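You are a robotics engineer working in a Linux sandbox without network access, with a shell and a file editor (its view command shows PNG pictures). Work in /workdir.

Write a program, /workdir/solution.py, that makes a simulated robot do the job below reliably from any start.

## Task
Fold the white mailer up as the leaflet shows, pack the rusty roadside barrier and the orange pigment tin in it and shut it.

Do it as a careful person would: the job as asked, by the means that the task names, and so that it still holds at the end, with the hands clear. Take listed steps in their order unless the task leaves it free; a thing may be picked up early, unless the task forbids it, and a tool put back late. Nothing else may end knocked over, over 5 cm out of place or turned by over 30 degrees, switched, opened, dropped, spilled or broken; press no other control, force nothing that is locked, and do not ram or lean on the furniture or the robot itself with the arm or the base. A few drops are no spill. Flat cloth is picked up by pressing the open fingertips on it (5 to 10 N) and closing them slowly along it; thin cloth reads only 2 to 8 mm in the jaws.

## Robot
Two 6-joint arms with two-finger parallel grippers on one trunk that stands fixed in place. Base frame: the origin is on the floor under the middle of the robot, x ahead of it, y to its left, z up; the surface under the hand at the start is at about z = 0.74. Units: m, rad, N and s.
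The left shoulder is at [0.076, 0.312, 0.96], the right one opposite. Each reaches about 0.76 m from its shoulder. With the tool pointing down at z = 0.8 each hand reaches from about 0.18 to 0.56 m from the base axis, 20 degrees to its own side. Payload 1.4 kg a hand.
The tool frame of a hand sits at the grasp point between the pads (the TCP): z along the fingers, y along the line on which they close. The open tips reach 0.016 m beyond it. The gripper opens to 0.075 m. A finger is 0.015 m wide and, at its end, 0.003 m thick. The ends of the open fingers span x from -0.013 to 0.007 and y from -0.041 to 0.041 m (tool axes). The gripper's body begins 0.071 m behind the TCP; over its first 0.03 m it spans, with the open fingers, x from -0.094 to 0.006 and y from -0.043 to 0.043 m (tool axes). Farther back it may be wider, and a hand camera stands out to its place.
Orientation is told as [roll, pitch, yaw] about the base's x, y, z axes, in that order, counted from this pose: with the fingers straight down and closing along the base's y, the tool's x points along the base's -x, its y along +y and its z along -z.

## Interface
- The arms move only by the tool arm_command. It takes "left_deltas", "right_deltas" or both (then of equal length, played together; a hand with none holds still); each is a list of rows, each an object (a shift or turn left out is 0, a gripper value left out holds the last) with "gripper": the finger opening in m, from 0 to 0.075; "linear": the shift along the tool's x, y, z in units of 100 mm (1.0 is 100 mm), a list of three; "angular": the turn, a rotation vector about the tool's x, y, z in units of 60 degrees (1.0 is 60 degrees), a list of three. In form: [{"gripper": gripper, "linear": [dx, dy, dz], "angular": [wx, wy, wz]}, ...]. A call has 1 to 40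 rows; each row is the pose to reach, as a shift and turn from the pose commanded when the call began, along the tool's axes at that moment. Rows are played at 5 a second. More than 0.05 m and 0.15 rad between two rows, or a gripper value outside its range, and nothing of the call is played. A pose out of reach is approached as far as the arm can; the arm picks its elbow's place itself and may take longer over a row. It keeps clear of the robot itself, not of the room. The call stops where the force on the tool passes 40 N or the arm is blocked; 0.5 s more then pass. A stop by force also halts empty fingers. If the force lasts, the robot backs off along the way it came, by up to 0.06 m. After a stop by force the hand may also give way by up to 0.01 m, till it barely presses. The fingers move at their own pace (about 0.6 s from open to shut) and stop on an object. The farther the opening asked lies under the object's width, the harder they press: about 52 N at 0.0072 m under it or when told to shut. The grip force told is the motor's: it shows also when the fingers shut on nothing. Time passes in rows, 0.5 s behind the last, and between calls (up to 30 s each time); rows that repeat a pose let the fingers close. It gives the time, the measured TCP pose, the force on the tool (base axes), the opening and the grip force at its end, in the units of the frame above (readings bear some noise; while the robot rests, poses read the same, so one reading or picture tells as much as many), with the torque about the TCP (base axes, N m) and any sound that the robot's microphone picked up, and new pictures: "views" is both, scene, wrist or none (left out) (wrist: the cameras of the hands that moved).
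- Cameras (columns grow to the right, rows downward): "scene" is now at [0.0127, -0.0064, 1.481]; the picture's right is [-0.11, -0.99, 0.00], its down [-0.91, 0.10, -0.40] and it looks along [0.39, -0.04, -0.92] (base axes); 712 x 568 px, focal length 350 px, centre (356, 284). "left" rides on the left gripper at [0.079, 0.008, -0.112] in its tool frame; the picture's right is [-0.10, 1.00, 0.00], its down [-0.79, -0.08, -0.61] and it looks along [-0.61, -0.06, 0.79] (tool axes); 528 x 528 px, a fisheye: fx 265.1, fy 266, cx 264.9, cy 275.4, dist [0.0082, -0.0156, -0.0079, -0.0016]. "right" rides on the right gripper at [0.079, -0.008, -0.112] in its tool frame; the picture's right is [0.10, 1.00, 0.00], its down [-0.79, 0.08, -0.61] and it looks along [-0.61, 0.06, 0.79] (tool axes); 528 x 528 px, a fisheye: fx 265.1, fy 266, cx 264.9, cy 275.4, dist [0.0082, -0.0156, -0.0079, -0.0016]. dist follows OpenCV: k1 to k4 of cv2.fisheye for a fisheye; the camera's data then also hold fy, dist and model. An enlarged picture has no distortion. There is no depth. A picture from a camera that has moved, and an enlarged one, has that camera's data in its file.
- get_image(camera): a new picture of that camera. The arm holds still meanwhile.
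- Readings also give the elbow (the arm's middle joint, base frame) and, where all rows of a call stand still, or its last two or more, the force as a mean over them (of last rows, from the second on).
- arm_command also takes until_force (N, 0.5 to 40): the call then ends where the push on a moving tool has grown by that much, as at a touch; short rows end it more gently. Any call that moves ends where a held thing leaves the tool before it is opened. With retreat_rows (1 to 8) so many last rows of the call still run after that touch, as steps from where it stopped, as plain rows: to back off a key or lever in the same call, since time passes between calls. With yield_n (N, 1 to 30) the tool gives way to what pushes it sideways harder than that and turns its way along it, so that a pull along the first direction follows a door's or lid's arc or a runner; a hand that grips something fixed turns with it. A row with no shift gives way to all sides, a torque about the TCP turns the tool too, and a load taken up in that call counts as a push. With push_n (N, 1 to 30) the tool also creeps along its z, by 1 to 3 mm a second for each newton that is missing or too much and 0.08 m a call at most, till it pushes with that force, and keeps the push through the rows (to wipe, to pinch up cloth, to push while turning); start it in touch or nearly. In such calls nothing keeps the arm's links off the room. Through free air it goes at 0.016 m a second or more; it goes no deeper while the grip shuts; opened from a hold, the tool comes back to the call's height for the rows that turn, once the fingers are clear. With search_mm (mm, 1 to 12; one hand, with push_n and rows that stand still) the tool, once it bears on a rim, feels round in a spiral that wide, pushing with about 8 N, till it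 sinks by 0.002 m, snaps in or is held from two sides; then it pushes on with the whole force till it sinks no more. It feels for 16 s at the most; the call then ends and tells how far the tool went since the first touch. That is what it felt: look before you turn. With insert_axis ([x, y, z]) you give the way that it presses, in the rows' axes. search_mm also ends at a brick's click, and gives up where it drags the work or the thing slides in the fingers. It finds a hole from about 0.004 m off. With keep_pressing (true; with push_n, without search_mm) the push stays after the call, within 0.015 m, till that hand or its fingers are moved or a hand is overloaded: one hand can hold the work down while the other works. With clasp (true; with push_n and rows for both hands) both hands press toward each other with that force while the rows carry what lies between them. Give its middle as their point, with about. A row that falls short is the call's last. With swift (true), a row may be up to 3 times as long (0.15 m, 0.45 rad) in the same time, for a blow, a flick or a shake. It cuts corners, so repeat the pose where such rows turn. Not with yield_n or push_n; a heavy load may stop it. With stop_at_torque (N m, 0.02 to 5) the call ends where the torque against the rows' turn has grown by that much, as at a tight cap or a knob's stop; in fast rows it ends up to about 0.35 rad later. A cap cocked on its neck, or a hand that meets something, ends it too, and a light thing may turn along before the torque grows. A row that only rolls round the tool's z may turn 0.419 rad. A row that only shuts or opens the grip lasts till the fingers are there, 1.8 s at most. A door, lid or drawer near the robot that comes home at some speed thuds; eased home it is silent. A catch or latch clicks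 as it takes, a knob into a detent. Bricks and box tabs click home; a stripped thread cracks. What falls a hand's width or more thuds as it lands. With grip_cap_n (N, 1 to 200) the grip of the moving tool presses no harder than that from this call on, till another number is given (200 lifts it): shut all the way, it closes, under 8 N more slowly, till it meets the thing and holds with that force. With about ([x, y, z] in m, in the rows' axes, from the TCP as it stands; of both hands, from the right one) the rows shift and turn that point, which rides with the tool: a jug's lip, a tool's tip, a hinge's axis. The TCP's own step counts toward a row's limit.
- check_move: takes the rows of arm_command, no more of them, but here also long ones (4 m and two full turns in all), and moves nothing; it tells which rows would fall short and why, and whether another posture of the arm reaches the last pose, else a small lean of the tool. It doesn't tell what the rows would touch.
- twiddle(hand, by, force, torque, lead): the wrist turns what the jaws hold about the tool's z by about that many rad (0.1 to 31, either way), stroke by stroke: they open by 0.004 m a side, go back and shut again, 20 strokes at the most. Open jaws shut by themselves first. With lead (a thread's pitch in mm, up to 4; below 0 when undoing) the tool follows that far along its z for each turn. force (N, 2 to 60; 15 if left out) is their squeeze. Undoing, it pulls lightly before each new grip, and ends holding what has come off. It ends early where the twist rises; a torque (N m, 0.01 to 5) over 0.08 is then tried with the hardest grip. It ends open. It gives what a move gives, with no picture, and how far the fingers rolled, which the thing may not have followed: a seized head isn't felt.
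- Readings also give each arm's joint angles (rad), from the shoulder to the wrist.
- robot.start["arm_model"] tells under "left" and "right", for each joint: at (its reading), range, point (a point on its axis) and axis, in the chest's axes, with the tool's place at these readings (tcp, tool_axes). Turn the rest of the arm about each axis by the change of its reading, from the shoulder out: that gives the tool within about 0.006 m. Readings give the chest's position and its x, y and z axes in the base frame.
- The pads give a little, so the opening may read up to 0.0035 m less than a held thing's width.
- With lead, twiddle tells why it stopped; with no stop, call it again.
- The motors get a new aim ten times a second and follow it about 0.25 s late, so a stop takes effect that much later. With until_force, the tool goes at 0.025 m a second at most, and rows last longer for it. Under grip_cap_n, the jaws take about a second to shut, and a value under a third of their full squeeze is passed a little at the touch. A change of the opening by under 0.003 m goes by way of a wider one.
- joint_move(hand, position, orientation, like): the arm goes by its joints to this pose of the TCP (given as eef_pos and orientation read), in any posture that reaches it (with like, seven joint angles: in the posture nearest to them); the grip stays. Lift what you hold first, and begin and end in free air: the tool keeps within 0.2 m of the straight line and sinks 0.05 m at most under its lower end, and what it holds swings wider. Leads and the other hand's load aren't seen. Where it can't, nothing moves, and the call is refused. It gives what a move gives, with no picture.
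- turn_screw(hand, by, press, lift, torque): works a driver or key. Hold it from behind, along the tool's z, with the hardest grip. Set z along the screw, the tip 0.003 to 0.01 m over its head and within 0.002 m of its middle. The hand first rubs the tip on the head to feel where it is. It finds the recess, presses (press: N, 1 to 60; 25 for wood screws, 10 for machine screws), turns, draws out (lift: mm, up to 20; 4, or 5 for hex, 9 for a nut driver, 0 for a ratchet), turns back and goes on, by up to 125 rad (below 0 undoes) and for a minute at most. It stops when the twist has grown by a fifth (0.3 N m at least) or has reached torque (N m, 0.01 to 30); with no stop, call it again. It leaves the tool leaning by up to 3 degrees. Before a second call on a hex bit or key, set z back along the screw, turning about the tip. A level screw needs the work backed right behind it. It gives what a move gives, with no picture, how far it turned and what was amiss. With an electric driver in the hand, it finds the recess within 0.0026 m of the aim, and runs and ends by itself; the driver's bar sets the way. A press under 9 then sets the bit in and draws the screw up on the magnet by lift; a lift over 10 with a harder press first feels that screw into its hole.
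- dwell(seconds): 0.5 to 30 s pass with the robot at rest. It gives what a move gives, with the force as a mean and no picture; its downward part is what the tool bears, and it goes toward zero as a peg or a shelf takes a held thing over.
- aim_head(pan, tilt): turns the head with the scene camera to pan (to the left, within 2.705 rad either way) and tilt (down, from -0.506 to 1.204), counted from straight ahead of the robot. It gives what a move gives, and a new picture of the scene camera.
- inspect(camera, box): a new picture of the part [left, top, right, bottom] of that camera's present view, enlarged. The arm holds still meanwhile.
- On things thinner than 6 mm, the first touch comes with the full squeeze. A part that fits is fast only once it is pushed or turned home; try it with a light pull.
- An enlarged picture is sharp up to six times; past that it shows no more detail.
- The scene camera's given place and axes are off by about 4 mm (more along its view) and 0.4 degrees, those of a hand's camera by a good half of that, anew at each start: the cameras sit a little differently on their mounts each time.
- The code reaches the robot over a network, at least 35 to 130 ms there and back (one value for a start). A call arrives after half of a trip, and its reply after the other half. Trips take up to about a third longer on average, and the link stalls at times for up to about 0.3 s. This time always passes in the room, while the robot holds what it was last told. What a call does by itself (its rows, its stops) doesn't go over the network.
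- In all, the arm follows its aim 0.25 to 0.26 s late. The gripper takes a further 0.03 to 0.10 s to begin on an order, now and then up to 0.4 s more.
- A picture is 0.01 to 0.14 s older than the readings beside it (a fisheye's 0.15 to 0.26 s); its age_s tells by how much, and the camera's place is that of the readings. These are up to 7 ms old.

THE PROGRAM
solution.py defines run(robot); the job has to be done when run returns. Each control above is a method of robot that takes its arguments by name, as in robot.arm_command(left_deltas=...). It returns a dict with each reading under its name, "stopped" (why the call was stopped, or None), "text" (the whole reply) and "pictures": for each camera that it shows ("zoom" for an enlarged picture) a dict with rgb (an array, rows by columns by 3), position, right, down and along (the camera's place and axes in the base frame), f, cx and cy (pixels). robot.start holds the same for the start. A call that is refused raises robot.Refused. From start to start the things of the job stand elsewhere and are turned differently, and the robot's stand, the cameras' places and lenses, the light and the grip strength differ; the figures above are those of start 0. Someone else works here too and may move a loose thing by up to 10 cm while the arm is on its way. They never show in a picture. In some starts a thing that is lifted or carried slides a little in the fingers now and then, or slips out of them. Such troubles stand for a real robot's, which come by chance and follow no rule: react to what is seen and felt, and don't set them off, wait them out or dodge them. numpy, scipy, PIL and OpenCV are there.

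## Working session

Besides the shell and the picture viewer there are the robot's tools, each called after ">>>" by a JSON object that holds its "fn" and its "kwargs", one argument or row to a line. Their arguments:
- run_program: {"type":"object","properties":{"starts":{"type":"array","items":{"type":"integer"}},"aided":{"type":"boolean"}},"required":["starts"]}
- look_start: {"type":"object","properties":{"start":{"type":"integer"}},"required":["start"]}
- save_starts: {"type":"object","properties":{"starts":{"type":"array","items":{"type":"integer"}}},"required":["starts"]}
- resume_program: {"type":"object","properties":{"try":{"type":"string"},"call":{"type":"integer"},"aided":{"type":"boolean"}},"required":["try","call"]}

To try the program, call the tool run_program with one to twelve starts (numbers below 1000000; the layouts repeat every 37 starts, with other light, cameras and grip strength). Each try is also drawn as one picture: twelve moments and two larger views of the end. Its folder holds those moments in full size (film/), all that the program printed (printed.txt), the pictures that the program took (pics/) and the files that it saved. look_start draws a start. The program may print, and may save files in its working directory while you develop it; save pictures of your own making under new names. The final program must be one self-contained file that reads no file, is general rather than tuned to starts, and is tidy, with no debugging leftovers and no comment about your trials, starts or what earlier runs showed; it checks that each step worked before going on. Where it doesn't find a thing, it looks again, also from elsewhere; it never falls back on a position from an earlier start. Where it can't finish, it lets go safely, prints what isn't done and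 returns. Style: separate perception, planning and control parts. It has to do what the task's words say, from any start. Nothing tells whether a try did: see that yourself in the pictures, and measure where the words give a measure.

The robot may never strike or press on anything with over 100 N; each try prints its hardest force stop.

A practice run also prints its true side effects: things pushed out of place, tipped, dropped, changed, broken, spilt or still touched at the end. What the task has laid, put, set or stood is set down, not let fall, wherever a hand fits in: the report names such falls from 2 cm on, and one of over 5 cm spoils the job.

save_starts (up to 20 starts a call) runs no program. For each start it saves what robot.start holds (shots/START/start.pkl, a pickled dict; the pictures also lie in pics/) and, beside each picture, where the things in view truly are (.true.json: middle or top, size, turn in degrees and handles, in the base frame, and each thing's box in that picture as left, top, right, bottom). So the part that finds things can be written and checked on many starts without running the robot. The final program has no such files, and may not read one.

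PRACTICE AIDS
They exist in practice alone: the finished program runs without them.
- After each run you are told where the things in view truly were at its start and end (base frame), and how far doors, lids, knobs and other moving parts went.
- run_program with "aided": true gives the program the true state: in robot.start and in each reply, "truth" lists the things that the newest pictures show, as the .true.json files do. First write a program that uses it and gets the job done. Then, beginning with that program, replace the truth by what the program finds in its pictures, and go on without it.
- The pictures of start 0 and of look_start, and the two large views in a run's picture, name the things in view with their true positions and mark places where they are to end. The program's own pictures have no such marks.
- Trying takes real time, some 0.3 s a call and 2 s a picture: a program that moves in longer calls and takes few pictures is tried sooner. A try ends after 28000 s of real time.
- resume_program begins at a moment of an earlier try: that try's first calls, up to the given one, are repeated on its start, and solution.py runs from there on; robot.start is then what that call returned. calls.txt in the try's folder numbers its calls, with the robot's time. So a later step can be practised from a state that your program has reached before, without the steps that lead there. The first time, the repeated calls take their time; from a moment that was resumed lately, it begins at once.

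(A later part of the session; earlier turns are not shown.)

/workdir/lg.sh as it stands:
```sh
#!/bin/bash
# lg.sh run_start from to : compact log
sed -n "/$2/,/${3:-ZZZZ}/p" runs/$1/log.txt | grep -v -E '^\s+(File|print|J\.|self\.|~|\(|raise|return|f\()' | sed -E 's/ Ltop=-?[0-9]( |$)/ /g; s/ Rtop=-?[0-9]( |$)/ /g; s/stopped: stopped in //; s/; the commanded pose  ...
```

```bash
cd /workdir; ./lg.sh 063_start1 '>> right' | head -50; echo; echo ======== 16;  ./lg.sh 063_start16 '>> right' | head -40
```

```text
>> right
plan(2) the floor L 0.1 x=54 y=45 lean_x=1 lean_y=4 roll=166
[380] look 614/689 front=84 back=33 Lfe=77 Lbe=75 Linner=39 Rfe=76 Rbe=73 Rtop=-10 Rinner=44 @411,174,-65 | true: Linner=34 415,154,-67
[381] pinned L tip[-56, 38, 1] err[-1, -5, -1] w=0.0 F[1, 2, 20] | front=84 Linner=34 Rfe=75 @415,154,-67
plan(1) the right inner R 0.9 along=-14 out=37 pitch=36 flip=1
[384] look 584/696 front=83 back=32 Lfe=78 Lbe=75 Linner=39 Rfe=75 Rbe=72 Rinner=44 @410,174,-65 | true: Rinner=35 415,154,-67
[386] gripped R tip[197, -16, 29] err[2, -2, 1] w=2.1 F[2, 0, -1] | Rinner=44 @415,154,-67
[387] led R tip[161, -17, 87] err[5, -3, 0] w=2.1 F[1, -2, 0] | front=78 Rwall=38 Rinner=42 @415,154,-67
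[390] look 608/725 front=77 back=32 Lfe=78 Lbe=75 Linner=39 Rfe=73 Rbe=74 Rwall=32 Rinner=47 @410,173,-65 | true: Rinner=36 415,154,-67
plan(2) the left back ear L 1.3 along=16 out=25 pitch=48 flip=-1
[395] look 641/721 front=78 back=32 Lfe=77 Lbe=75 Linner=38 Rfe=74 Rbe=75 Rwall=33 Rinner=46 @411,174,-65 | true: Linner=34 415,154,-67
[397] gripped L tip[-96, 61, 36] err[-1, -2, 3] w=2.1 F[-2, -2, 3] | Lbe=88 Rwall=34 Rinner=36 @414,155,-67 z3 tilt3
[398] led L tip[-95, 31, 21] err[0, -5, 3] w=2.1 F[0, 3, 11] | back=88 @412,155,-67
plan(1) the right roll R 0.0 along=-14 pitch=39 tilt=56
[401] look 427/685 front=77 back=89 Lfe=78 Lbe=88 Linner=37 Rfe=74 Rbe=75 Rwall=31 Rtop=-12 Rinner=43 @409,177,-65 | true: Linner=34 Rwall=19 412,155,-67
[403] rolled R tip[75, 6, 76] err[-11, 16, 21] w=35.2 F[3, -5, 6] | Rfe=109 Rbe=84 Rwall=44 Rtop=10 Rinner=112 @414,158,-66
[406] look 365/460 front=76 back=89 Lfe=78 Lbe=88 Linner=37 Rfe=75 Rbe=79 Rwall=28 Rtop=18 Rinner=69 @410,176,-63 | true: Linner=34 Rinner=63 414,158,-66
plan(1) the right roll R 0.0 along=2 pitch=45 tilt=56
[409] look 393/626 front=76 back=88 Lfe=78 Lbe=88 Linner=36 Rfe=74 Rbe=81 Rwall=30 Rtop=14 Rinner=64 @412,178,-63 | true: 414,158,-66
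[411] rolled R tip[82, 2, 53] err[-4, -3, -1] w=34.7 F[2, -3, 4] | Rfe=90 Rbe=90 Rwall=90 Rinner=121 @413,158,-66
[417] seated R tip[94, 28, 46] err[-1, 11, 34] w=19.8 F[4, -13, 25] | Lbe=81 Rtop=41 Rinner=117 @425,160,-59
!! call 418 row 2 (right hand): the force on the tool passed its limit at 40 N (the readings are from after the stop)
[420] look 202/265 front=77 back=89 Lfe=78 Lbe=88 Linner=37 Rfe=74 Rbe=81 Rwall=78 Rtop=21 Rinner=72 @426,179,-57 | true: Lbe=82 Rfe=90 Rbe=90 Rwall=90 Rtop=35 Rinner=117 430,160,-60 z2 tilt
plan(1) the right roll R 0.0 along=-14 pitch=28 tilt=56
!! call 421 row 18 (right hand): the held thing left the tool
!! ASTRAY File "solution.py", line 1812, in go
[430] look 79/428 front=96 back=85 Lfe=25 Lbe=100 Linner=52 Rfe=74 Rbe=81 Rwall=97 Rtop=40 Rinner=73 @401,162,-70 | true: Lfe=78 Linner=33 439,140,-64 z37 tilt37
[431] look 77/441 front=69 back=84 Lfe=78 Lbe=99 Linner=11 Rfe=80 Rbe=81 Rwall=101 Rtop=23 Rinner=75 @395,177,-95 | true: Linner=33 439,140,-64 z37 tilt37
[432] look 93/430 front=62 back=103 Lfe=73 Lbe=82 Linner=41 Rfe=79 Rbe=27 Rwall=37 Rinner=78 @469,180,-53 | true: Lfe=78 Linner=33 439,140,-64 z37 tilt37
[434] look 71/350 front=100 back=61 Lfe=32 Lbe=84 Linner=7 Rfe=74 Rbe=59 Rwall=82 Rtop=21 Rinner=73 @411,161,-66 | true: Lfe=78 Linner=33 439,140,-64 z37 tilt37
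[435] look 79/379 front=53 back=69 Lfe=75 Lbe=92 Lwall=-4 Linner=31 Rfe=74 Rbe=81 Rwall=90 Rtop=21 Rinner=73 @354,175,-87 | true: Lwall=0 439,140,-64 z37 tilt37
[436] look 72/393 front=57 back=106 Lfe=75 Lbe=70 Linner=36 Rfe=73 Rbe=81 Rwall=35 Rinner=73 @474,184,-53 | true: 439,140,-64 z37 tilt37
[438] look 60/366 front=68 back=95 Lfe=76 Lbe=94 Linner=11 Rfe=75 Rbe=82 Rwall=93 Rtop=21 Rinner=73 @409,170,-82 | true: Lbe=76 Linner=33 439,140,-64 z37 tilt37
[439] look 94/436 front=93 back=86 Lfe=77 Lbe=99 Linner=54 Rfe=80 Rbe=81 Rwall=97 Rtop=22 Rinner=72 @386,167,-88 | true: Lbe=76 Linner=33 439,140,-64 z37 tilt37
[440] look 25/251 front=79 back=104 Lfe=76 Lbe=88 Linner=58 Rfe=80 Rbe=91 Rwall=69 Rtop=33 Rinner=73 @460,206,-131 | true: Lbe=76 Linner=33 439,140,-64 z37 tilt37
[442] look 39/319 front=42 back=65 Lfe=75 Lbe=85 Linner=19 Rfe=77 Rbe=81 Rwall=88 Rtop=21 Rinner=73 @362,171,-85 | true: Lbe=76 Linner=33 439,140,-64 z37 tilt37
[443] look 60/387 front=68 back=85 Lfe=28 Lbe=102 Linner=50 Rfe=74 Rbe=81 Rwall=97 Rtop=21 Rinner=73 @398,163,-71 | true: Lfe=78 Lbe=76 Linner=33 439,140,-64 z37 tilt37
[444] look 30/265 front=80 back=106 Lfe=74 Lbe=88 Linner=58 Rfe=81 Rbe=91 Rwall=67 Rtop=24 Rinner=92 @460,204,-131 | true: Lbe=76 Linner=33 439,140,-64 z37 tilt37
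n.py", line 2447, in fold_side
def fa2(s): print('  !! ASTRAY',(['']*3+traceback.format_exc().strip().split('\n'))[-3].strip()[-60:]); ASTRAYS.append(1); assert len(ASTRAYS)<=RECOVER; return fa(s)
sol.Stuck: the mailer isn't to be seen


======== 16
>> right
plan(9) the front L 0.0 along=2 out=31 pitch=-1 flip=1
[346] look 485/506 front=86 back=38 Lfe=76 Lbe=76 Linner=45 Rfe=76 Rbe=75 Rinner=47 @375,175,-110 | true: Linner=42 Rinner=43 360,180,-109
[348] gripped L tip[3, -65, 36] err[0, -1, 3] w=2.2 F[0, 0, 4] | front=86 Rfe=77 @360,180,-109
[349] led L tip[145, -53, 38] err[0, 0, 5] w=2.2 F[2, 3, 1] |  @329,67,-88
[352] look 389/430 front=86 back=37 Lfe=75 Lbe=76 Linner=46 Rfe=76 Rbe=76 Rinner=47 @340,62,-89 | true: Linner=42 Rinner=43 329,67,-88
plan(6) the floor L 6.8 x=58 y=50 lean_x=-25 lean_y=10 roll=118
[355] look 599/656 front=86 back=37 Lfe=74 Lbe=74 Linner=46 Rfe=76 Rbe=75 Rinner=48 @341,61,-89 | true: Linner=42 329,67,-88
[356] pinned L tip[-55, 48, 4] err[-2, -4, 0] w=0.0 F[-1, 1, 22] |  @329,67,-88
plan(1) the right inner R 4.0 along=45 out=28 pitch=40 flip=1
[359] look 544/636 front=86 back=36 Lfe=74 Lbe=74 Linner=46 Rfe=76 Rbe=74 Rinner=47 @339,60,-89 | true: Rinner=43 329,67,-88
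[361] gripped R tip[191, 46, 23] err[4, 1, 0] w=2.2 F[2, 0, -1] | Rinner=49 @329,67,-88
[362] led R tip[157, 46, 79] err[5, 1, 0] w=2.2 F[-1, 4, 2] | Rwall=40 Rinner=44 @329,67,-88
[365] look 526/570 front=80 back=37 Lfe=74 Lbe=74 Linner=46 Rfe=76 Rbe=75 Rwall=33 Rinner=48 @339,61,-90 | true: Rinner=44 329,67,-88
plan(32) the left back ear L 128.8 along=16 out=25 pitch=50 flip=-0
!! STUCK no hand can get at the left back ear
!! ASTRAY File "solution.py", line 1993, in set_out
[372] look 452/461 front=80 back=37 Lfe=74 Lbe=75 Linner=46 Rfe=76 Rbe=75 Rwall=32 Rinner=49 @340,60,-89 | true: Linner=42 329,67,-88
plan(3) the left inner L 0.0 along=-0 out=33 pitch=-1 flip=-1
[379] look 696/766 front=80 back=37 Lfe=74 Lbe=74 Linner=46 Rfe=76 Rbe=75 Rwall=33 Rinner=49 @340,60,-89 | true: Linner=42 329,67,-88
[381] gripped L tip[-185, -2, 32] err[2, -2, 3] w=2.2 F[-1, 1, -1] | front=80 Lwall=2 Linner=53 Rwall=34 @329,61,-88
[382] led L tip[-187, 4, 28] err[1, 0, 1] w=2.2 F[1, -1, 2] | Lwall=0 Linner=48 @311,58,-95
[385] look 633/713 front=80 back=37 Lfe=74 Lbe=74 Linner=47 Rfe=76 Rbe=75 Rwall=31 Rinner=48 @322,52,-97 | true: Linner=43 311,58,-95
plan(32) the left back ear L 130.8 along=15 out=25 pitch=50 flip=-1
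!! STUCK no hand can get at the left back ear
!! ASTRAY File "solution.py", line 1993, in set_out
[388] look 447/454 front=80 back=37 Lfe=75 Lbe=75 Linner=52 Rfe=75 Rbe=74 Rwall=31 Rinner=48 @321,52,-97 | true: Linner=43 311,58,-95
plan(4) the front L 6.2 along=-8 out=35 pitch=24 flip=1
[395] look 448/501 front=80 back=37 Lfe=74 Lbe=75 Linner=52 Rfe=76 Rbe=75 Rwall=31 Rinner=48 @321,53,-97 | true: Linner=43 Rinner=43 311,58,-95
[397] gripped L tip[-9, -67, 37] err[0, 0, 1] w=2.2 F[0, 1, 0] | Linner=43 Rwall=32 @312,57,-95
[398] led L tip[-101, -26, 38] err[-1, 0, 2] w=2.2 F[-1, 1, 0] | Rwall=24 @346,206,-41 z1 tilt1
[401] look 443/486 front=79 back=37 Lfe=75 Lbe=74 Linner=52 Rfe=76 Rbe=75 Rwall=25 Rinner=48 @358,200,-43 | true: Linner=43 Rinner=43 345,206,-41
plan(40) the left back ear L 132.4 along=-5 out=42 pitch=59 flip=-1
!! STUCK no hand can get at the left back ear
!! ASTRAY File "solution.py", line 1993, in set_out
[405] look 429/437 front=79 back=37 Lfe=74 Lbe=74 Ltop=-10 Linner=53 Rfe=75 Rbe=75 Rwall=24 Rinner=47 @360,200,-43 | true: Linner=43 345,206,-41
plan(1) the front L 0.0 along=16 out=26 pitch=-2 flip=0
[412] look 302/334 front=79 back=38 Lfe=75 Lbe=75 Linner=53 Rfe=75 Rbe=76 Rwall=25 Rinner=47 @359,200,-43 | true: Linner=43 Rinner=43 345,206,-41
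[414] gripped L tip[13, -66, 27] err[-3, 0, 0] w=2.2 F[-1, -1, 2] |  @345,206,-41
[415] led L tip[69, -210, 29] err[0, 2, 2] w=2.2 F[3, -1, 0] |  @324,28,-80
```

```bash
cd /workdir; for s in 8 6 7; do echo "======== $s"; W=170 ./lg.sh 063_start$s '>> right' | grep -v '^plan' | head -24; done
```

```text
======== 8
>> right
[378] look 576/626 front=84 back=38 Lfe=73 Lbe=75 Linner=46 Rfe=76 Rbe=74 Rinner=33 @418,83,-88 | true: Linner=43 411,83,-88
[379] pinned L tip[-53, 46, 2] err[-3, -4, -1] w=0.0 F[0, 2, 20] | front=85 Rfe=78 @411,83,-88
[382] look 602/701 front=84 back=37 Lfe=73 Lbe=75 Linner=46 Rfe=76 Rbe=74 Rinner=33 @418,83,-88 | true: Linner=43 Rinner=29 411,83,-88
[384] gripped R tip[197, -11, 33] err[4, 2, 2] w=2.0 F[3, -2, 0] | Rinner=47 @412,83,-87
!! call 385  the arm can: row 24 (row 24: the arm would meet the other arm; short by 0.006 m and 0.035 rad)
[385] led R tip[92, -12, 106] err[0, 0, 0] w=2.2 F[6, -3, 2] | front=80 Rfe=86 Rbe=78 Rwall=76 Rinner=43 @412,83,-88
[388] look 514/595 front=79 back=37 Lfe=73 Lbe=75 Linner=46 Rfe=76 Rbe=75 Rwall=44 Rinner=43 @419,82,-88 | true: Rinner=32 412,83,-88
[394] look 569/680 front=79 back=38 Lfe=73 Lbe=75 Linner=45 Rfe=76 Rbe=75 Rwall=46 Rinner=45 @418,85,-88 | true:  411,84,-88
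[396] gripped L tip[-99, 71, 47] err[-3, 0, -3] w=2.2 F[-1, -3, 1] | Lbe=88 Rfe=77 Rbe=76 Rwall=46 Rinner=32 @414,88,-88 z2 tilt2
[397] led L tip[-101, 27, 34] err[-5, -2, -5] w=2.2 F[0, 3, 9] | back=88 Lbe=91 @404,93,-90
[400] look 375/628 front=79 back=89 Lfe=73 Lbe=88 Linner=46 Rfe=76 Rbe=75 Rwall=40 Rinner=46 @411,94,-90 | true: Rwall=17 Rinner=30 404,93,-90
[402] rolled R tip[85, -33, 46] err[-1, -8, -7] w=34.8 F[5, -2, 0] | Rfe=86 Rwall=17 Rinner=25 @404,93,-90
[408] seated R tip[99, 3, 12] err[4, -12, 1] w=11.9 F[3, -5, 20] |  @404,93,-89
[411] squeezed R tip[103, 1, 5] err[7, -15, -4] w=13.0 F[1, -4, 29] | Rfe=84 @404,93,-89
[414] squeezed R tip[103, 1, 5] err[7, -14, -4] w=13.2 F[1, -4, 30] |  @404,93,-89
[417] squeezed R tip[104, 2, 6] err[8, -13, -3] w=13.0 F[1, -4, 29] | Rwall=15 @404,93,-89
[420] squeezed R tip[102, 16, 9] err[6, 0, 0] w=13.4 F[2, 0, 26] | Rfe=82 Rbe=66 Rwall=1 @404,93,-89
[423] squeezed R tip[102, 16, 8] err[7, 0, -1] w=13.0 F[2, 0, 26] |  @404,93,-89
[426] look 293/409 front=84 back=88 Lfe=73 Lbe=89 Linner=46 Rfe=76 Rbe=74 Rwall=7 Rtop=19 Rinner=53 @412,93,-89 | true: Rbe=63 404,93,-89
!! STUCK no hand can get at the right inner
!! ASTRAY File "solution.py", line 1993, in set_out
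[432] look 105/309 front=105 back=66 Lfe=30 Lbe=50 Linner=32 Rfe=81 Rbe=74 Rwall=7 Rtop=22 Rinner=52 @392,118,97 | true: Linner=42 390,91,-84
[433] look 262/401 front=84 back=50 Lfe=59 Lbe=79 Linner=54 Rfe=71 Rbe=89 Rwall=8 Rtop=32 Rinner=54 @396,93,-84 | true: Linner=42 390,91,-84
======== 6
>> right
[423] look 574/623 front=84 back=38 Lfe=71 Lbe=74 Linner=51 Rfe=77 Rbe=74 Rinner=45 @374,237,-72 | true: Linner=43 379,233,-73
[424] pinned L tip[-64, 39, 1] err[-1, -2, -1] w=0.0 F[0, 1, 22] | front=84 Rfe=78 @379,233,-73
[427] look 538/647 front=84 back=37 Lfe=71 Lbe=74 Linner=52 Rfe=77 Rbe=74 Rinner=44 @374,237,-72 | true: Linner=43 379,233,-73
[429] gripped R tip[188, -39, 25] err[2, 2, 2] w=2.1 F[3, -2, 2] | Rinner=53 @380,233,-72
[430] led R tip[154, -39, 78] err[4, 2, 0] w=2.1 F[-2, 3, 1] | front=80 Rwall=40 Rinner=51 @380,233,-72
[433] look 485/558 front=79 back=37 Lfe=71 Lbe=74 Linner=51 Rfe=77 Rbe=75 Rwall=37 Rinner=46 @375,237,-72 | true: Linner=43 380,233,-72
[438] look 469/510 front=80 back=38 Lfe=71 Lbe=75 Linner=51 Rfe=77 Rbe=76 Rwall=37 Rinner=47 @374,236,-72 | true: Linner=43 380,233,-72
[440] gripped L tip[0, -69, 35] err[-1, -1, -1] w=2.2 F[-2, -2, 2] | Rwall=38 Rinner=45 @379,233,-72
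[441] led L tip[58, -31, 36] err[0, 0, 0] w=2.2 F[3, 6, -2] | Rwall=34 @431,197,-68
[444] look 419/454 front=78 back=38 Lfe=72 Lbe=75 Linner=52 Rfe=77 Rbe=76 Rwall=33 Rinner=46 @425,199,-68 | true: Linner=43 431,197,-68
[448] look 674/718 front=78 back=38 Lfe=71 Lbe=74 Linner=51 Rfe=77 Rbe=75 Rwall=33 Rinner=47 @425,201,-68 | true: Linner=43 431,197,-68
[450] gripped L tip[-96, 58, 44] err[0, -1, 3] w=2.1 F[-1, -3, 1] | Lbe=87 @433,196,-67 z1 tilt1
[451] led L tip[-96, 26, 25] err[0, -3, 1] w=2.1 F[1, 4, 7] | back=89 Rbe=83 @431,196,-67
[454] look 450/649 front=78 back=90 Lfe=71 Lbe=88 Linner=50 Rfe=78 Rbe=82 Rwall=29 Rinner=46 @427,202,-67 | true: Linner=43 431,196,-67
[456] rolled R tip[84, -17, 51] err[-2, 1, -3] w=35.1 F[1, 1, 3] | front=78 Rfe=90 Rbe=90 Rwall=90 Rinner=123 @430,198,-67
!! call 457 row 2 (right hand): the held thing left the tool
!! call 458 row 2 (right hand): the held thing left the tool
[464] seated R tip[90, 21, 15] err[-5, 5, 4] w=12.7 F[1, -1, 14] | front=82 Lbe=83 Rtop=55 @447,213,-60 z3 tilt1
!! call 465 row 5 (right hand): the held thing left the tool
!! call 466 row 27 (right hand): the arm was blocked
!! call 467 row 8 (right hand): the held thing left the tool
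[469] squeezed R tip[91, 19, 18] err[0, 0, 0] w=12.0 F[0, 0, 1] | Lbe=85 @452,213,-61 z5 tilt4
!! call 470 row 5 (right hand): the held thing left the tool
======== 7
>> right
[365] look 612/671 front=83 back=36 Lfe=77 Lbe=75 Linner=49 Rfe=77 Rbe=75 Rinner=46 @342,219,-76 | true: Linner=44 356,201,-79
[366] pinned L tip[-40, 42, 1] err[0, -4, -1] w=0.0 F[-2, 0, 20] | front=84 Rfe=78 @356,201,-79
[369] look 493/596 front=83 back=36 Lfe=77 Lbe=75 Linner=49 Rfe=76 Rbe=74 Rinner=47 @342,220,-76 | true: Rinner=42 356,201,-79
[371] gripped R tip[189, 5, 23] err[2, 4, 2] w=2.2 F[0, -1, -1] | Rinner=50 @356,201,-79
[372] led R tip[154, 5, 79] err[3, 4, 0] w=2.0 F[-4, 3, 0] | front=79 Rwall=41 Rinner=47 @356,201,-79
[375] look 457/532 front=78 back=37 Lfe=77 Lbe=75 Linner=48 Rfe=77 Rbe=75 Rwall=38 Rinner=47 @343,219,-76 | true: 356,201,-79
[380] look 431/486 front=79 back=37 Lfe=78 Lbe=76 Linner=48 Rfe=77 Rbe=75 Rwall=38 Rinner=47 @342,218,-76 | true: Linner=44 356,201,-79
[382] gripped L tip[-1, -69, 33] err[-1, 0, -2] w=2.0 F[-1, -1, 2] | Rwall=39 Rinner=46 @357,201,-79
[383] led L tip[-26, -30, 34] err[-1, -1, 0] w=2.0 F[2, 4, -1] | Rwall=35 @387,242,-71
[386] look 429/487 front=78 back=37 Lfe=78 Lbe=76 Linner=48 Rfe=76 Rbe=76 Rwall=34 Rinner=47 @370,262,-68 | true: Linner=44 387,242,-71
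[389] look 637/712 front=78 back=37 Lfe=77 Lbe=75 Linner=48 Rfe=76 Rbe=75 Rwall=33 Rinner=47 @371,263,-68 | true: Linner=44 387,242,-71
[391] gripped L tip[-93, 77, 45] err[3, 0, 0] w=2.2 F[-1, -1, 1] | Lbe=87 @389,240,-71 z3 tilt3
[392] led L tip[-96, 36, 43] err[0, 0, 3] w=2.2 F[-1, 1, 13] | back=88 Rbe=81 @387,240,-72
[395] look 402/664 front=77 back=88 Lfe=77 Lbe=90 Linner=48 Rfe=77 Rbe=79 Rwall=29 Rinner=47 @372,261,-69 | true: Linner=44 387,240,-72
[397] rolled R tip[83, -22, 51] err[-3, 2, -3] w=34.7 F[3, -3, 2] | front=77 Rfe=90 Rbe=90 Rwall=90 Rtop=10 Rinner=122 @387,240,-72
[403] seated R tip[93, 15, 42] err[-2, -1, 31] w=17.9 F[4, -9, 26] | front=80 Lbe=82 Rtop=47 Rinner=117 @404,248,-63
[406] look 329/442 front=79 back=90 Lfe=77 Lbe=87 Linner=47 Rfe=77 Rbe=84 Rwall=49 Rtop=20 Rinner=73 @387,267,-61 | true: Lbe=83 402,245,-64
[409] look 379/578 front=79 back=89 Lfe=78 Lbe=87 Linner=47 Rfe=77 Rbe=84 Rwall=49 Rtop=21 Rinner=72 @388,268,-62 | true: Lbe=83 402,245,-64
[411] rolled R tip[83, -9, 43] err[-3, -4, -11] w=33.6 F[-3, 7, 0] | front=78 Rtop=32 Rinner=113 @402,245,-65
[417] seated R tip[98, 20, 23] err[3, 4, 11] w=12.6 F[2, -7, 17] | front=81 Lbe=78 Rtop=55 Rinner=122 @412,247,-59
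!! call 418 row 4 (right hand): the held thing left the tool
!! call 419 row 29 (right hand): the arm was blocked
!! call 420 row 29 (right hand): the arm was blocked
```

```bash
cd /workdir; grep -h -E '^==' runs/063_start*/log.txt | awk '{print $2,$5}' | tr '\n' ' ' | sed 's/sur /\nsur /g'; echo; for s in 0 1 2 4 6 7 8 13 16 19; do echo "-- $s"; sed -n '1,/>> right/p' runs/063_start$s/log.txt | grep -E '!!|^>>' | sed -E 's/stopped: stopped in //; s/; the commanded pose is now the measured one//; s/File "solution.py", //; s/^ +//' | cut -c1-110 | tr '\n' '|' ; echo; done
```

```text
sur t=8 cal t=101 aside t=150 edges t=510 
sur t=9 cal t=107 aside t=156 edges t=510 ends t=658 front t=856 
sur t=9 cal t=104 aside t=128 edges t=590 ends t=730 front t=909 
sur t=9 cal t=119 aside t=177 edges t=484 ends t=616 front t=804 
sur t=9 cal t=106 aside t=160 edges t=455 ends t=590 front t=760 right t=1129 left t=1297 pack t=1423 wings t=1573 shut t=1662 end t=1668 
sur t=10 cal t=106 aside t=132 
sur t=9 cal t=104 aside t=153 edges t=459 ends t=588 front t=757 
sur t=10 cal t=101 aside t=171 edges t=508 ends t=645 front t=998 
sur t=9 cal t=113 aside t=169 edges t=513 ends t=626 front t=858 
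sur t=9 cal t=98 aside t=149 edges t=520 ends t=664 front t=832 
-- 0
>> sur|>> cal|>> aside|>> edges|!! call 195 row 36 (left hand): the arm was blocked (hand on something outside)|!! call 209 row 20 (left hand): the arm was blocked (hand on something outside)|>> ends|!! call 256 the arm can: row 1 (row 1: the arm can't take that pose from this posture; short by 0.0 m and 0.07|!! ASTRAY line 1924, in look|!! call 283 the arm can: row 1 (row 1: the arm can't take that pose from this posture; short by 0.0 m and 0.07|!! ASTRAY line 1924, in look|!! ASTRAY line 2034, in take|!! ASTRAY line 2034, in take|!! ASTRAY line 2034, in take|!! ASTRAY line 2034, in take|!! ASTRAY line 2034, in take|!! ASTRAY line 2034, in take|def fa2(s): print('  !! ASTRAY',(['']*3+traceback.format_exc().strip().split('\n'))[-3].strip()[-60:]); ASTRAY|
-- 1
>> sur|>> cal|>> aside|>> edges|!! call 184 row 2 (left hand): the force on the tool passed its limit at 40 N (the readings are from after the|!! call 185 row 14 (left hand): the held thing left the tool|>> ends|!! ASTRAY line 1924, in look|>> front|!! call 331 row 7 (left hand): the held thing left the tool|>> right|
-- 2
>> sur|>> cal|>> aside|!! ASTRAY line 2168, in pick|>> edges|!! call 65 row 29 (left hand): the force on the tool passed its limit at 40 N (the readings are from after the|!! call 130 row 40 (left hand): the arm was blocked (hand on something outside)|!! call 144 row 22 (left hand): the arm was blocked (hand on something outside)|!! call 182 row 28 (right hand): the arm was blocked (hand on something outside)|!! call 184 row 40 (right hand): the arm was blocked (hand on something outside)|!! call 196 row 2 (right hand): the arm was blocked (hand on something outside)|!! call 197 row 40 (right hand): the arm was blocked (hand on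 something outside)|!! call 209 row 2 (right hand): the arm was blocked (hand on something outside)|!! call 210 row 40 (right hand): the arm was blocked (hand on something outside)|!! call 221 row 2 (right hand): the arm was blocked (hand on something outside)|!! call 222 row 40 (right hand): the arm was blocked (hand on something outside)|!! call 234 row 28 (right hand): the arm was blocked (hand on something outside)|!! call 236 row 40 (right hand): the arm was blocked (hand on something outside)|!! call 252 row 6 (left hand): the arm was blocked (hand on something outside)|!! call 266 row 40 (left hand): the arm was blocked (hand on something outside)|!! call 278 row 25 (left hand): the arm was blocked|
-- 4
>> sur|>> cal|>> aside|>> edges|!! call 135 row 7 (left hand): the arm was blocked (hand on something outside)|!! call 173 row 22 (left hand): the arm was blocked (hand on something outside)|>> ends|>> front|>> right|
-- 6
>> sur|>> cal|>> aside|!! ASTRAY line 2159, in pick|>> edges|!! call 121 row 11 (left hand): the arm was blocked (hand on something outside)|!! call 135 row 26 (left hand): the arm was blocked (hand on something outside)|>> ends|>> front|!! call 349 row 35 (right hand): the arm was blocked (hand on something outside)|!! call 377 row 6 (left hand): the held thing left the tool|!! ASTRAY line 1924, in look|>> right|
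-- 7
>> sur|>> cal|>> aside|>> edges|>> ends|>> front|!! call 326 row 6 (left hand): the held thing left the tool|>> right|
-- 8
>> sur|>> cal|>> aside|>> edges|!! call 136 row 40 (left hand): the arm was blocked (hand on something outside)|!! call 150 row 21 (left hand): the arm was blocked (hand on something outside)|!! call 162 row 28 (left hand): the arm was blocked (hand on something outside)|!! call 164 row 40 (left hand): the arm was blocked (hand on something outside)|!! call 185 row 31 (left hand): the arm was blocked (hand on something outside)|>> ends|>> front|>> right|
-- 13
>> sur|>> cal|>> aside|>> edges|>> ends|>> front|!! call 356 row 6 (left hand): the held thing left the tool|>> right|
-- 16
>> sur|>> cal|>> aside|>> edges|!! call 140 row 1 (left hand): the force on the tool passed its limit at 40 N (the readings are from after the|>> ends|>> front|!! call 316 row 6 (left hand): the held thing left the tool|>> right|
-- 19
>> sur|>> cal|>> aside|>> edges|>> ends|>> front|>> right|
```

```bash
cd /workdir; head -c 1500 runs/063_start7/texts.txt | tail -c 600; echo; echo ----; grep -n -E '^(#|call|\[)? ?4(18|19|20)' runs/063_start7/texts.txt | head; sed -n '416,424p' runs/063_start7/calls.txt; cat dev/dbg.py | head -80
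```

```text
pos: [0.1704, 0.5505, 0.9995]
left_orientation: [0.004, 0.005, 0.899]
left_force: [-3.2, -5.5, -3.3]
left_wrist_torque: [0.01, -0.04, -0.04]
left_grip_width: 0.075
left_finger_force: 0.1
left_joint angles: [-1.119, 0.175, 0.0, 1.559, 1.412, 1.574, -0.22]
left_elbow: [0.089, 0.3591, 1.2199]
right_eef_pos: [0.3165, -0.3472, 0.9488]
right_orientation: [-0.009, 0.002, -0.004]
right_force: [-0.2, -0.6, 0.1]
right_wrist_torque: [-0.03, -0.01, 0.01]
right_grip_width: 0.075
right_finger_force: 0.0
right_joint angles: [-0.152, 0.131, 0.0, 1.81, 1.201, 1.58, -0.148]
right_elbow: [0.1141, -0.308, 1.222]

----
6357:#418 arm_command {'right_deltas': 9}
6380:#419 arm_command {'right_deltas': 29}
6404:#420 arm_command {'right_deltas': 29}
416 1021.0 s arm_command
417 1024.2 s arm_command
418 1025.6 s arm_command
419 1032.5 s arm_command
420 1039.5 s arm_command
421 1040.9 s arm_command
422 1042.4 s arm_command
423 1049.4 s arm_command
424 1056.1 s arm_command

np.set_printoptions(precision=3, suppress=True, linewidth=220)
import builtins, pickle, os, time, sys, traceback
from PIL import Image
_log=open('log.txt','w')
def print(*a,**k): builtins.print(*a,**k,file=_log,flush=True)
TR={}
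def short(n): return n[13:].replace('outer wall','wall').replace('wall top','top').replace('inner wall','inner').replace('lid wing','wing').replace('tuck flap','flap').replace('front wall','front').replace('back wall','back')
def ab(n): return n.replace('left ','L').replace('right ','R').replace('front ear','fe').replace('back ear','be').replace(' ','')
class Spy:
    def __init__(s,robot,n=0): s.r=robot; s.n=n; s.start=robot.start; s.Refused=robot.Refused; s.fresh={}; s.t=0; s.upd(robot.start)
    def upd(s,r):
        s.t=r.get('time',s.t)
        for t in r.get('truth',[]):
            k=short(t['name']) if 'now' in t else t['name']; TR[k]=t['now'] if 'now' in t else t; s.fresh[k]=s.n
    def __getattr__(s,name):
        f=getattr(s.r,name)
        def call(**k):
            assert time.time()-T0<LIMIT,'time up'
            r=f(**k); s.n+=1; s.upd(r); open('texts.txt','a').write(f'#{s.n} {name} '+str({a:(len(b) if isinstance(b,list) else b) for a,b in k.items()})+'\n'+str(r.get('text'))+'\n')
            if r.get('stopped'): print(f'   !! call {s.n} stopped:',r['stopped'])
            if 'out of reach' in r.get('text',''): print(f'   !! call {s.n}',[l for l in r['text'].split('\n') if 'out of reach' in l][0][45:])
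            if 'heard' in r.get('text',''): print(f'   ~~ call {s.n}',r['text'][r['text'].index('heard'):].split('\n')[0])
            return r
        return call
SPY=JJ=None
def truth_line(m=None):
    out=[f"{ab(k)}={TR[k]:.0f}{'' if SPY.fresh[k]==SPY.n else '?'}" for k in INDEX if k in TR and abs(TR[k])>1.5]
    t=TR.get('white mailer')
    if t: out.append(f"@{t['centre'][0]*1000:.0f},{t['centre'][1]*1000:.0f},{t['yaw']:.0f}"+(f" z{t['centre'][2]*1000-741:.0f} tilt{t['tilt']}" if t['tilt'] or t['centre'][2]>0.7425 else ''))
    return ' '.join(out)
def est_line(m): return ' '.join(f"{ab(k)}={m[k]:.0f}" for k in INDEX if abs(m[k])>3.5)+f" @{m.origin[0]*1000:.0f},{m.origin[1]*1000:.0f},{m.yaw:.0f}"
def diff_line(m):
    t=TR.get('white mailer')
    if not t: return ''
    return 'true: '+' '.join(f"{ab(k)}={TR[k]:.0f}" for k in INDEX if k in TR and SPY.fresh[k]>=SPY.n-1 and abs(TR[k]-m[k])>3.5)+' '+truth_line().split('@')[-1]
LAST={}
def changes():
    out=[f"{ab(k)}={TR[k]:.0f}" for k in INDEX if k in TR and abs(TR[k]-LAST.get(k,0))>1.5]
    LAST.update({k:TR[k] for k in INDEX if k in TR and abs(TR[k]-LAST.get(k,0))>1.5})
    return ' '.join(out)+' @'+truth_line().split('@')[-1]
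def overlay(view,m):
    im=view.rgb.copy(); im[view.blocked]=im[view.blocked]*0.6+[0,0,60]
    panel,place,pix,nor=outline_in(view,m.frames)
    if len(pix):
      off,f=find_edges(view,pix,nor,3)
      for p,o,ff in zip(pix,off,f): cv2.circle(im,tuple(np.round(p*16).astype(int).tolist()),16,(0,200,0) if ff and abs(o)<1.5 else (255,0,0),-1,cv2.LINE_AA,4)
    return im
def tell(J,h,tag):
    a=J.hands[h]; m=J.mailer; R=a.kin.forward(a.angles())[1]
    loc=lambda p:np.round((p-m.origin)@m.R*1000).astype(int).tolist()
    e=(a.place()-a.kin.forward(a.target)[0]-a.shift)@m.R*1000
    print(f"  [{SPY.n}] {tag} {h[0].upper()} tip{loc(a.place(TIP))} err{np.round(e).astype(int).tolist()} w={a.width:.1f} F{np.round(a.force@m.R).astype(int).tolist()} |",changes())
def snap(J,h=None,scene=True):
    if h: J.eyes.wrist(h)
    if scene: J.eyes.close_up(rim_of(J.mailer))
def instrument(cls):
    track=Eyes.track
    def track2(s,m,views,*aa):
        pickle.dump((m,[{**v.__dict__,'tones':None} for v in views],aa,{k:TR[k] for k in TR if SPY.fresh[k]>=SPY.n-2}),open(f'look{SPY.n:03}.pkl','wb'))
        r=m2,ag,ex=track(s,m,views,*aa); ims=[overlay(v,m2) for v in views]; H=max(i.shape[0] for i in ims)
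        Image.fromarray(np.hstack([np.pad(i,((0,H-i.shape[0]),(0,0),(0,0))) for i in ims])).save(f'ov{SPY.n:03}.jpg',quality=88)
        print(f"  [{SPY.n}] look {ag.sum():.0f}/{ex.sum():.0f}",est_line(m2),'|',diff_line(m2))
        return r
    Eyes.track=track2
    fa=cls.find_again
    def fa2(s): print('  !! ASTRAY',(['']*3+traceback.format_exc().strip().split('\n'))[-3].strip()[-60:]); ASTRAYS.append(1); assert len(ASTRAYS)<=RECOVER; return fa(s)
    cls.find_again=fa2
    choose=Planner.choose
    def choose2(s,hand,build,ranges,*a,**k):
        c,v=choose(s,hand,build,ranges,*a,**k)
        s.count=getattr(s,'count',0)+1
        return c,v
    Planner.choose=choose2
    app=cls.set_out
    def app2(s,*plans):
        for plan in plans: print(f"  plan({s.planner.count}) {plan.move.what} {plan.hand[0].upper()} {plan.cost:.1f}",' '.join(f'{k}={x:.0f}' for k,x in plan.values.items())); s.planner.count=0
        return app(s,*plans)
    cls.set_out=app2
def checkpoint(J,name):
```

```bash
cd /workdir; cat dev/work.py
```

```text
HEAD_TURNS = (0.0, 1.15), (0.3, 1.1), (-0.3, 1.1), (0.0, 1.2)


class Stuck(Exception):
    """A step can't be done."""


class Astray(Exception):
    """Things aren't as a stroke took them to be."""


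def other(hand):
    return HANDS[1 - HANDS.index(hand)]


class Workplace:
    """What the robot knows of the table, and its ways to look and to get about."""

    def __init__(self, robot):
        self.hands, self.room = Hands(robot), Room()
        self.eyes, self.planner = Eyes(robot, self.hands), Planner(self.room, {hand: self.hands[hand].kin for hand in HANDS})
        self.mailer = self.wood = self.holding = None
        self.unsure = {}

    def obstacle(self, hand):
        """The other arm as it stands."""
        arm = self.hands[other(hand)]
        return arm_balls(arm.kin, arm.angles(), arm.width), RADII

    def go(self, hand, q, opening, load=None):
        arm = self.hands[hand]
        way = self.planner.route(hand, arm.target, q, max(opening, arm.width), self.mailer, self.obstacle(hand), load)
        if way is None:
            raise Stuck(f"the {hand} hand finds no free way")
        if not self.hands.travel(hand, way, opening):
            raise Astray

    def go_to(self, hand, step, load=None):
        self.hands[hand].shift = np.zeros(3)
        self.go(hand, self.hands[hand].goal(step)[0], step.opening, load)

    def park(self, hand):
        kin = self.hands[hand].kin
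        q = kin.inverse(np.array([0.17, 0.55 * kin.side, 1.0]), rot(UP, 0.9 * kin.side) @ DOWN)[0]
        if np.abs(q - self.hands[hand].target).max() > 0.2:
            self.go(hand, q, OPEN)

    def survey(self):
        """Finds the table, the blank, the leaflet and the goods with the arms out of the way."""
        for hand in HANDS:
            self.park(hand)
        for pan, tilt in HEAD_TURNS:
            view = self.eyes.scene(pan, tilt)
            top = Overhead(view, (0.1, -0.6), (0.95, 0.75), 0.005)
            self.wood = wood_colour(top)
            found = [] if self.wood is None else find_mailer(view, self.wood, Mailer([0.4, 0.15, TABLE], np.eye(3)))
            if found:
                self.mailer = found[0]
                break
        else:
            raise Stuck("the flat mailer isn't to be seen")
        room = self.room
        table = room.near, room.far, room.right, room.left = find_table(top, self.wood)
        room.far = max(room.far, room.near + 0.55)
        leaflet = find_leaflet(top, self.wood, table, covered_by(self.mailer, view, top, 0.02))
        room.blocks["next table"] = Block((0.6, room.right - 0.33, TABLE), (0.8, 0.6, 0.18))
        room.blocks["leaflet"] = leaflet or leaflet_at(room.near + 0.33, room.right + 0.48, 0.0, 0.5)

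    def spot(self, name, view, near, within):
        """One of the goods as a view shows it near this block, or None."""
        inside = self.mailer.encloses(near.centre)
        ground = TABLE + CARD * inside, self.mailer.encloses if inside else self.room.bears
        rough = find_good(name, view, near.centre[:2], within, 0.002, *ground)
        return rough and find_good(name, view, rough.centre[:2], 0.006, 0.001, *ground, rough.yaw + np.radians(np.arange(-3, 4)))

    def find_goods(self, names):
        """Looks for these goods all over the table, with the hands out of the way."""
        room = self.room
        middle, within = np.array([room.near + 0.18, (room.right + room.left) / 2]), np.array([0.2, 0.46])
        for name in names:
            for pan, tilt in HEAD_TURNS:
                view, found = self.eyes.scene(pan, tilt), None
                if name in room.blocks:
                    found = self.spot(name, self.eyes.close_up(room.blocks[name].rim(), 50), room.blocks[name], 0.03)
                rough = None if found else find_good(name, view, middle, within, 0.0025, TABLE, room.bears)
                found = found or (rough and self.spot(name, self.eyes.close_up(rough.rim(), 50), rough, 0.03))
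                if found:
                    room.blocks[name] = found
                    break
            else:
                raise Stuck(f"the {name} isn't to be seen")

    def blank_in_scene(self):
        """The flat blank as the scene camera alone places it, or None if it isn't where it was."""
        view = self.eyes.close_up(rim_of(self.mailer), 25)
        view.spread = np.array([0.001, 0.001, 0.006, 0.002, 0.002, 0.001])
        blank, agreed, expected = fit_mailer(self.mailer, [view], LOOSE, CUT_AT_START)
        return blank if agreed.sum() > 0.6 * expected.sum() else None

    def sight_blank(self, blank):
        """Looks at the flat blank with both hands from several sides, and learns their errors from its outline."""
        sights, mounts = [], {hand: np.zeros(3) for hand in HANDS}
        for hand in HANDS:
            measured = []
            for q in self.planner.lookouts(hand, self.mailer, 6):
                self.go(hand, q, OPEN)
                view, read = self.eyes.raw(hand)
                measured += [error for error in [self.eyes.learn_mount(hand, view, read)] if error is not None]
                mounts[hand] = np.median(measured or [np.zeros(3)], 0)
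                sight = self.eyes.sight(hand, view, read, self.mailer)
                if sight is not None:
                    sights.append(sight)
                    self.mailer = self.eyes.calibrate(sights, blank, mounts)
            self.park(hand)
        return sights

    def calibrate(self):
        """Learns the errors of both arms and all cameras; the blank has to lie still meanwhile."""
        for _ in range(4):
            blank = self.blank_in_scene()
            if blank is not None:
                self.mailer = blank
                sights, after = self.sight_blank(blank), self.blank_in_scene()
                if after is not None and np.abs(rim_of(after) - rim_of(blank)).max() < 0.005:
                    self.eyes.calibrate_head(self.mailer)
                    self.find_goods(GOODS)
                    return sights
            self.eyes.calibrate([], self.mailer, {hand: np.zeros(3) for hand in HANDS})
            self.survey()
        raise Stuck("the flat mailer doesn't lie still")

    def look(self, *hands, unsure=None, guesses=None):
        """Brings the mailer's state up to date, and the places of the hands that look.

        unsure gives the angles between which some creases may be; guesses are other states, each with such angles.
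        """
        views = [self.eyes.wrist(hand) for hand in hands]
        hubs = [view.hub for view in views]
        views.append(self.eyes.close_up(rim_of(self.mailer)))
        self.unsure.update(unsure or {})
        tried = []
        for guess, spans in guesses or [(self.mailer, self.unsure)]:
            seen = [copy.copy(view) for view in views]
            mailer, agreed, expected = self.eyes.track(guess, seen, spans)
            tried.append((agreed.sum() - 0.45 * expected.sum(), mailer, seen, guess, spans))
        score, mailer, views, self.mailer, self.unsure = max(tried, key=lambda attempt: attempt[0])
        if score < 0:
            raise Astray
        self.mailer, self.unsure = mailer, {}
        for hand, view, hub in zip(hands, views, hubs):
            self.hands[hand].shift = view.hub - hub

    def withdraw(self, hand):
        """Opens a hand a little and draws it back and up."""
        arm = self.hands[hand]
        p, R = arm.kin.forward(arm.angles())[:2]
        if self.room.gaps(arm_balls(arm.kin, arm.angles(), arm.width), self.mailer).min() < 3:
            way = [Step(p + shift, R, (0, 0, 0), min(arm.width + 14, OPEN), None)
                   for shift in (0 * UP, -0.03 * R[:, 2], -0.05 * R[:, 2] + 0.05 * UP)]
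            arm.shift = np.zeros(3)
            self.hands.follow(hand, [step for step in way if arm.kin.inverse(step.p, R)[1] > 0] or way[:1])

    def let_go(self):
        """Ends the hold that one hand has on the mailer."""
        if self.holding:
            self.hands.follow(*self.holding)
        self.holding = None

    def clear_hands(self):
        working = other(self.holding[0]) if self.holding else HANDS[0]
        self.withdraw(working)
        self.let_go()
        self.withdraw(other(working))
        for hand in sorted(HANDS, key=lambda hand: -self.hands[hand].place()[2]):
            self.park(hand)

    def possible_states(self):
        """What the mailer may be like once no hand holds it: states, each with the angles between which creases may be."""
        m = self.mailer
        if m.locked() and m["lid"] > 25:
            return [(m.lid_at(8, 90), {"lid": (65, 98)}), (m.lid_at(45, 58), {"lid": (5, 75), "flap": (40, 85)})]
        loose = {name: (sprung_back(m[name]) - 12, m[name] + 20) for name in list(INDEX)[1:] if m[name] > 10}
        return [(m, {name: span for name in INDEX if (span := self.unsure.get(name, loose.get(name)))})]

    def find_again(self):
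        """Takes the hands away and looks for the mailer all over the table."""
        self.clear_hands()
        for pan, tilt in HEAD_TURNS:
            view, best = self.eyes.scene(pan, tilt), (0.55, None)
            for state, unsure in self.possible_states():
                for guess in find_mailer(view, self.wood, state, 3):
                    mailer, agreed, expected = self.eyes.track(guess, [self.eyes.close_up(rim_of(guess))], unsure, LOOSE)
                    best = max(best, (agreed.sum() / max(expected.sum(), 50), mailer), key=lambda pair: pair[0])
                    if best[0] > 0.75:
                        break
            if best[1] is not None:
                self.mailer, self.unsure = best[1], {}
                return self.find_goods([name for name in GOODS if name in self.room.blocks])
        raise Stuck("the mailer isn't to be seen")

    def plan(self, *moves, mailer=None, beside=None, rounds=5):
        """The best plan for any of these moves; from a cost of 100 on it can't be done."""
        mailer, best = mailer or self.mailer, None
        for move in moves:
            for hand in move.hands:
                if (self.holding and self.holding[0] == hand) or (best and best.cost < 2):
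                    continue
                others = beside or (self.obstacle(hand) if self.holding else None)
                cost, values = self.planner.choose(hand, lambda **v: move.build(mailer, **v), move.ranges, others, rounds)
                if best is None or cost < best.cost:
                    best = Plan(move, hand, cost, values)
        return best

    def set_out(self, plan):
        """Goes to where a stroke begins."""
        if plan.cost >= 100:
            raise Stuck(f"no hand can get at {plan.move.what}")
        if not self.holding:
            self.park(other(plan.hand))
        self.go_to(plan.hand, steps_of(plan(self.mailer))[0])

    def approach(self, plan):
        """Goes to where a stroke begins and gives it as it fits what the hand sees from there."""
        self.set_out(plan)
        planned = self.mailer
        self.look(plan.hand)
        if np.linalg.norm(self.mailer.at(0, -100) - planned.at(0, -100)) > 0.02:
            raise Astray
        return plan(self.mailer)
```

```bash
cd /workdir; sed -n '6335,6428p' runs/063_start7/texts.txt | grep -v -E 'left_|chest|head' | cut -c1-330; cat dev/core.py | sed -n '40,146p'
```

```text
#417 arm_command {'right_deltas': 13}
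time: 1024.2
right_eef_pos: [0.4613, 0.1576, 0.7647]
right_orientation: [-0.05, -0.765, 0.497]
right_force: [-4.8, -5.4, 17.5]
right_wrist_torque: [-0.09, 0.49, 0.14]
right_grip_width: 0.0126
right_finger_force: 5.3
right_joint angles: [0.92, 1.117, 0.0, 1.121, 0.202, 1.906, 0.318]
right_elbow: [0.2159, -0.095, 1.076]
right joints allow a turn about the tool's z of: [1.745, -2.443]
#418 arm_command {'right_deltas': 9}
time: 1025.6
right_eef_pos: [0.4656, 0.1605, 0.7697]
right_orientation: [-0.059, -0.784, 0.52]
right_force: [3.1, 4.7, 0.6]
right_wrist_torque: [0.09, -0.05, -0.04]
right_grip_width: 0.0123
right_finger_force: 1.7
right_joint angles: [0.918, 1.115, 0.0, 1.114, 0.187, 1.904, 0.295]
right_elbow: [0.2159, -0.096, 1.0758]
right joints allow a turn about the tool's z of: [1.745, -2.443]
stopped in row 4 (right hand): the held thing left the tool; the commanded pose is now the measured one
#419 arm_command {'right_deltas': 29}
time: 1032.5
right_eef_pos: [0.4649, 0.1621, 0.7684]
right_orientation: [-0.019, -0.808, 0.457]
right_force: [1.9, 2.8, 1.5]
right_wrist_torque: [-0.06, 0.27, 0.01]
right_grip_width: 0.0123
right_finger_force: 0.9
right_joint angles: [0.92, 1.108, 0.0, 1.148, 0.14, 1.916, 0.333]
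right_elbow: [0.215, -0.0961, 1.078]
right joints allow a turn about the tool's z of: [1.745, -2.443]
stops so far: 1
stopped in row 29 (right hand): the arm was blocked; the commanded pose is now the measured one
#420 arm_command {'right_deltas': 29}
time: 1039.5
right_eef_pos: [0.4643, 0.162, 0.7683]
right_orientation: [-0.024, -0.799, 0.466]
right_force: [1.1, 0.8, 0.2]
right_wrist_torque: [-0.03, 0.25, 0.06]
right_grip_width: 0.0123
right_finger_force: 0.6
right_joint angles: [0.922, 1.112, 0.0, 1.136, 0.157, 1.915, 0.332]
right_elbow: [0.2149, -0.0959, 1.077]
right joints allow a turn about the tool's z of: [1.745, -2.443]
stops so far: 2
stopped in row 29 (right hand): the arm was blocked; the commanded pose is now the measured one
#421 arm_command {'grip_cap_n': 25, 'right_deltas': 2}


def rot(axis, angle):
    return cv2.Rodrigues(unit(axis) * float(angle))[0]


def rotvec(R):
    return Rotation.from_matrix(R).as_rotvec()


def from_rpy(rpy):
    return Rotation.from_euler("xyz", rpy).as_matrix() @ DOWN


def to_rpy(R):
    return Rotation.from_matrix(R @ DOWN).as_euler("xyz")


def tool_frame(z, y):
    z = unit(z)
    y = unit(y - z * np.sum(y * z, -1, keepdims=True))
    return np.stack(np.broadcast_arrays(np.cross(y, z), y, z), -1)


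class Kinematics:
    """One arm in closed form. Its angles are swing, shoulder, elbow, wrist pitch, wrist yaw and roll."""

    UPPER, FORE, FORE_BEND, WRIST = 0.264, np.hypot(0.245, 0.06), np.arctan2(0.06, 0.245), 0.074
    SHOULDER = np.array([0.02, 0.96])
    TCP = np.array([0.044, 0.0, 0.1663])
    LOW = np.radians([-145, -88, 2, -88, -88, -118])
    HIGH = np.radians([145, 118, 175, 88, 88, 118])
    STIFFNESS = np.array([80.0, 80.0, 80.0, 10.0, 10.0, 10.0])
    FLEX = np.array([0.0, 0.0, 0.0, 0.012, 0.012, 0.012])
    TRIM = np.array([0.015, 0.015, 0.015, 0.07, 0.05, 0.03])
    FRICTION = np.radians([0.08, 0.42, 0.33, 0.18, 0.2, 0.22])

    def __init__(self, hand):
        self.side = 1 if hand == "left" else -1
        self.base = np.array([0.06, 0.3 * self.side, 0.0])
        self.offsets = np.zeros(6)

    def from_reading(self, angles):
        swing, shoulder, _, elbow, pitch, yaw, roll = angles
        return np.array([-self.side * swing, shoulder, elbow, pitch, self.side * (yaw - np.pi / 2), -self.side * roll])

    def forward(self, q):
        """The TCP, the tool's axes, and a point and the axis of each joint."""
        q = np.asarray(q, float)[..., None]
        swing, shoulder, elbow, pitch, yaw, roll = (q[..., i, :] for i in range(6))
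        ahead = np.cos(swing) * [1, 0, 0] + np.sin(swing) * [0, 1, 0]
        across = ahead[..., [1, 0, 2]] * [-1, 1, 0]

        def dipped(angle):
            return ahead * np.cos(angle) - UP * np.sin(angle)
        fore = shoulder + elbow - np.pi / 2
        link, back = dipped(fore + pitch), dipped(fore + pitch - np.pi / 2)
        points = [self.base + 0 * ahead, self.base + ahead * self.SHOULDER[0] + UP * self.SHOULDER[1]]
        points.append(points[-1] + self.UPPER * dipped(shoulder - np.pi / 2))
        points.append(points[-1] + self.FORE * dipped(fore - self.FORE_BEND))
        points += [points[-1] + self.WRIST * link] * 2
        z, aside = link * np.cos(yaw) + across * np.sin(yaw), across * np.cos(yaw) - link * np.sin(yaw)
        R = np.stack([aside * np.sin(roll) - back * np.cos(roll), aside * np.cos(roll) + back * np.sin(roll), z], -1)
        axes = [UP + 0 * ahead, across, across, across, back, z]
        return points[-1] + R @ self.TCP, R, np.stack(points, -2), np.stack(axes, -2)

    def inverse(self, p, R):
        """The angles for a pose, and how far (rad) they keep from the limits; below 0 it is out of reach."""
        wrist = p - R @ self.TCP - self.base
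        swing = np.arctan2(wrist[..., 1], wrist[..., 0])
        ahead = np.stack([np.cos(swing), np.sin(swing), 0 * swing], -1)
        z = R[..., 2]
        yaw = np.arcsin(np.clip(np.sum(z * np.cross(UP, ahead), -1), -1, 1))
        dip = (np.arctan2(-z[..., 2], np.sum(z * ahead, -1)) + np.pi / 2) % (2 * np.pi) - np.pi / 2
        back = ahead * np.sin(dip)[..., None] + UP * np.cos(dip)[..., None]
        roll = np.arctan2(-np.sum(np.cross(z, back) * R[..., 0], -1), -np.sum(back * R[..., 0], -1))
        out = np.hypot(wrist[..., 0], wrist[..., 1]) - self.WRIST * np.cos(dip) - self.SHOULDER[0]
        rise = wrist[..., 2] + self.WRIST * np.sin(dip) - self.SHOULDER[1]
        span = np.hypot(out, rise)
        bend = np.arccos(np.clip((span ** 2 - self.UPPER ** 2 - self.FORE ** 2) / (2 * self.UPPER * self.FORE), -1, 1))
        shoulder = np.arctan2(out, rise) - np.arctan2(self.FORE * np.sin(bend), self.UPPER + self.FORE * np.cos(bend))
        elbow = bend + self.FORE_BEND
        q = np.stack([swing, shoulder, elbow, dip - (shoulder + elbow - np.pi / 2), yaw, roll], -1)
        margin = np.minimum(self.margin(q), self.margin(q - self.offsets))
        return q, np.minimum(margin, (self.UPPER + self.FORE - 0.004 - span) * 6)

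    def margin(self, q):
        return np.minimum(q - self.LOW, self.HIGH - q).min(-1)

    def torques(self, q, point, force, moment=(0, 0, 0)):
        """What a force at a point of the tool (tool axes, from the TCP) and a moment do to each joint."""
        p, R, points, axes = self.forward(q)
        levers = np.cross(axes, (p + turned(R, point))[..., None, :] - points)
        return turned(levers, np.asarray(force, float)) + turned(axes, np.asarray(moment, float))

    def load(self, q, point, force, moment):
        """The torques for a push, eased where the wrist would lag too far behind its aim."""
        torque = self.torques(q, point, force, moment)
        lag = np.linalg.norm(np.sum(column(torque / self.STIFFNESS) * self.forward(q)[3], -2), axis=-1)
        return torque / column(np.maximum(1.0, lag / 0.375))

    def sag(self, q):
        return self.FLEX * self.torques(q, np.array([-0.044, 0.0, -0.096]), -8.8 * UP)

    def asked(self, q, torque=0.0):
        """The angles to ask for, so that the soft joints come to rest at q under this load."""
        return q - self.offsets - self.sag(q - self.offsets) + torque * (1 / self.STIFFNESS + self.FLEX)
```

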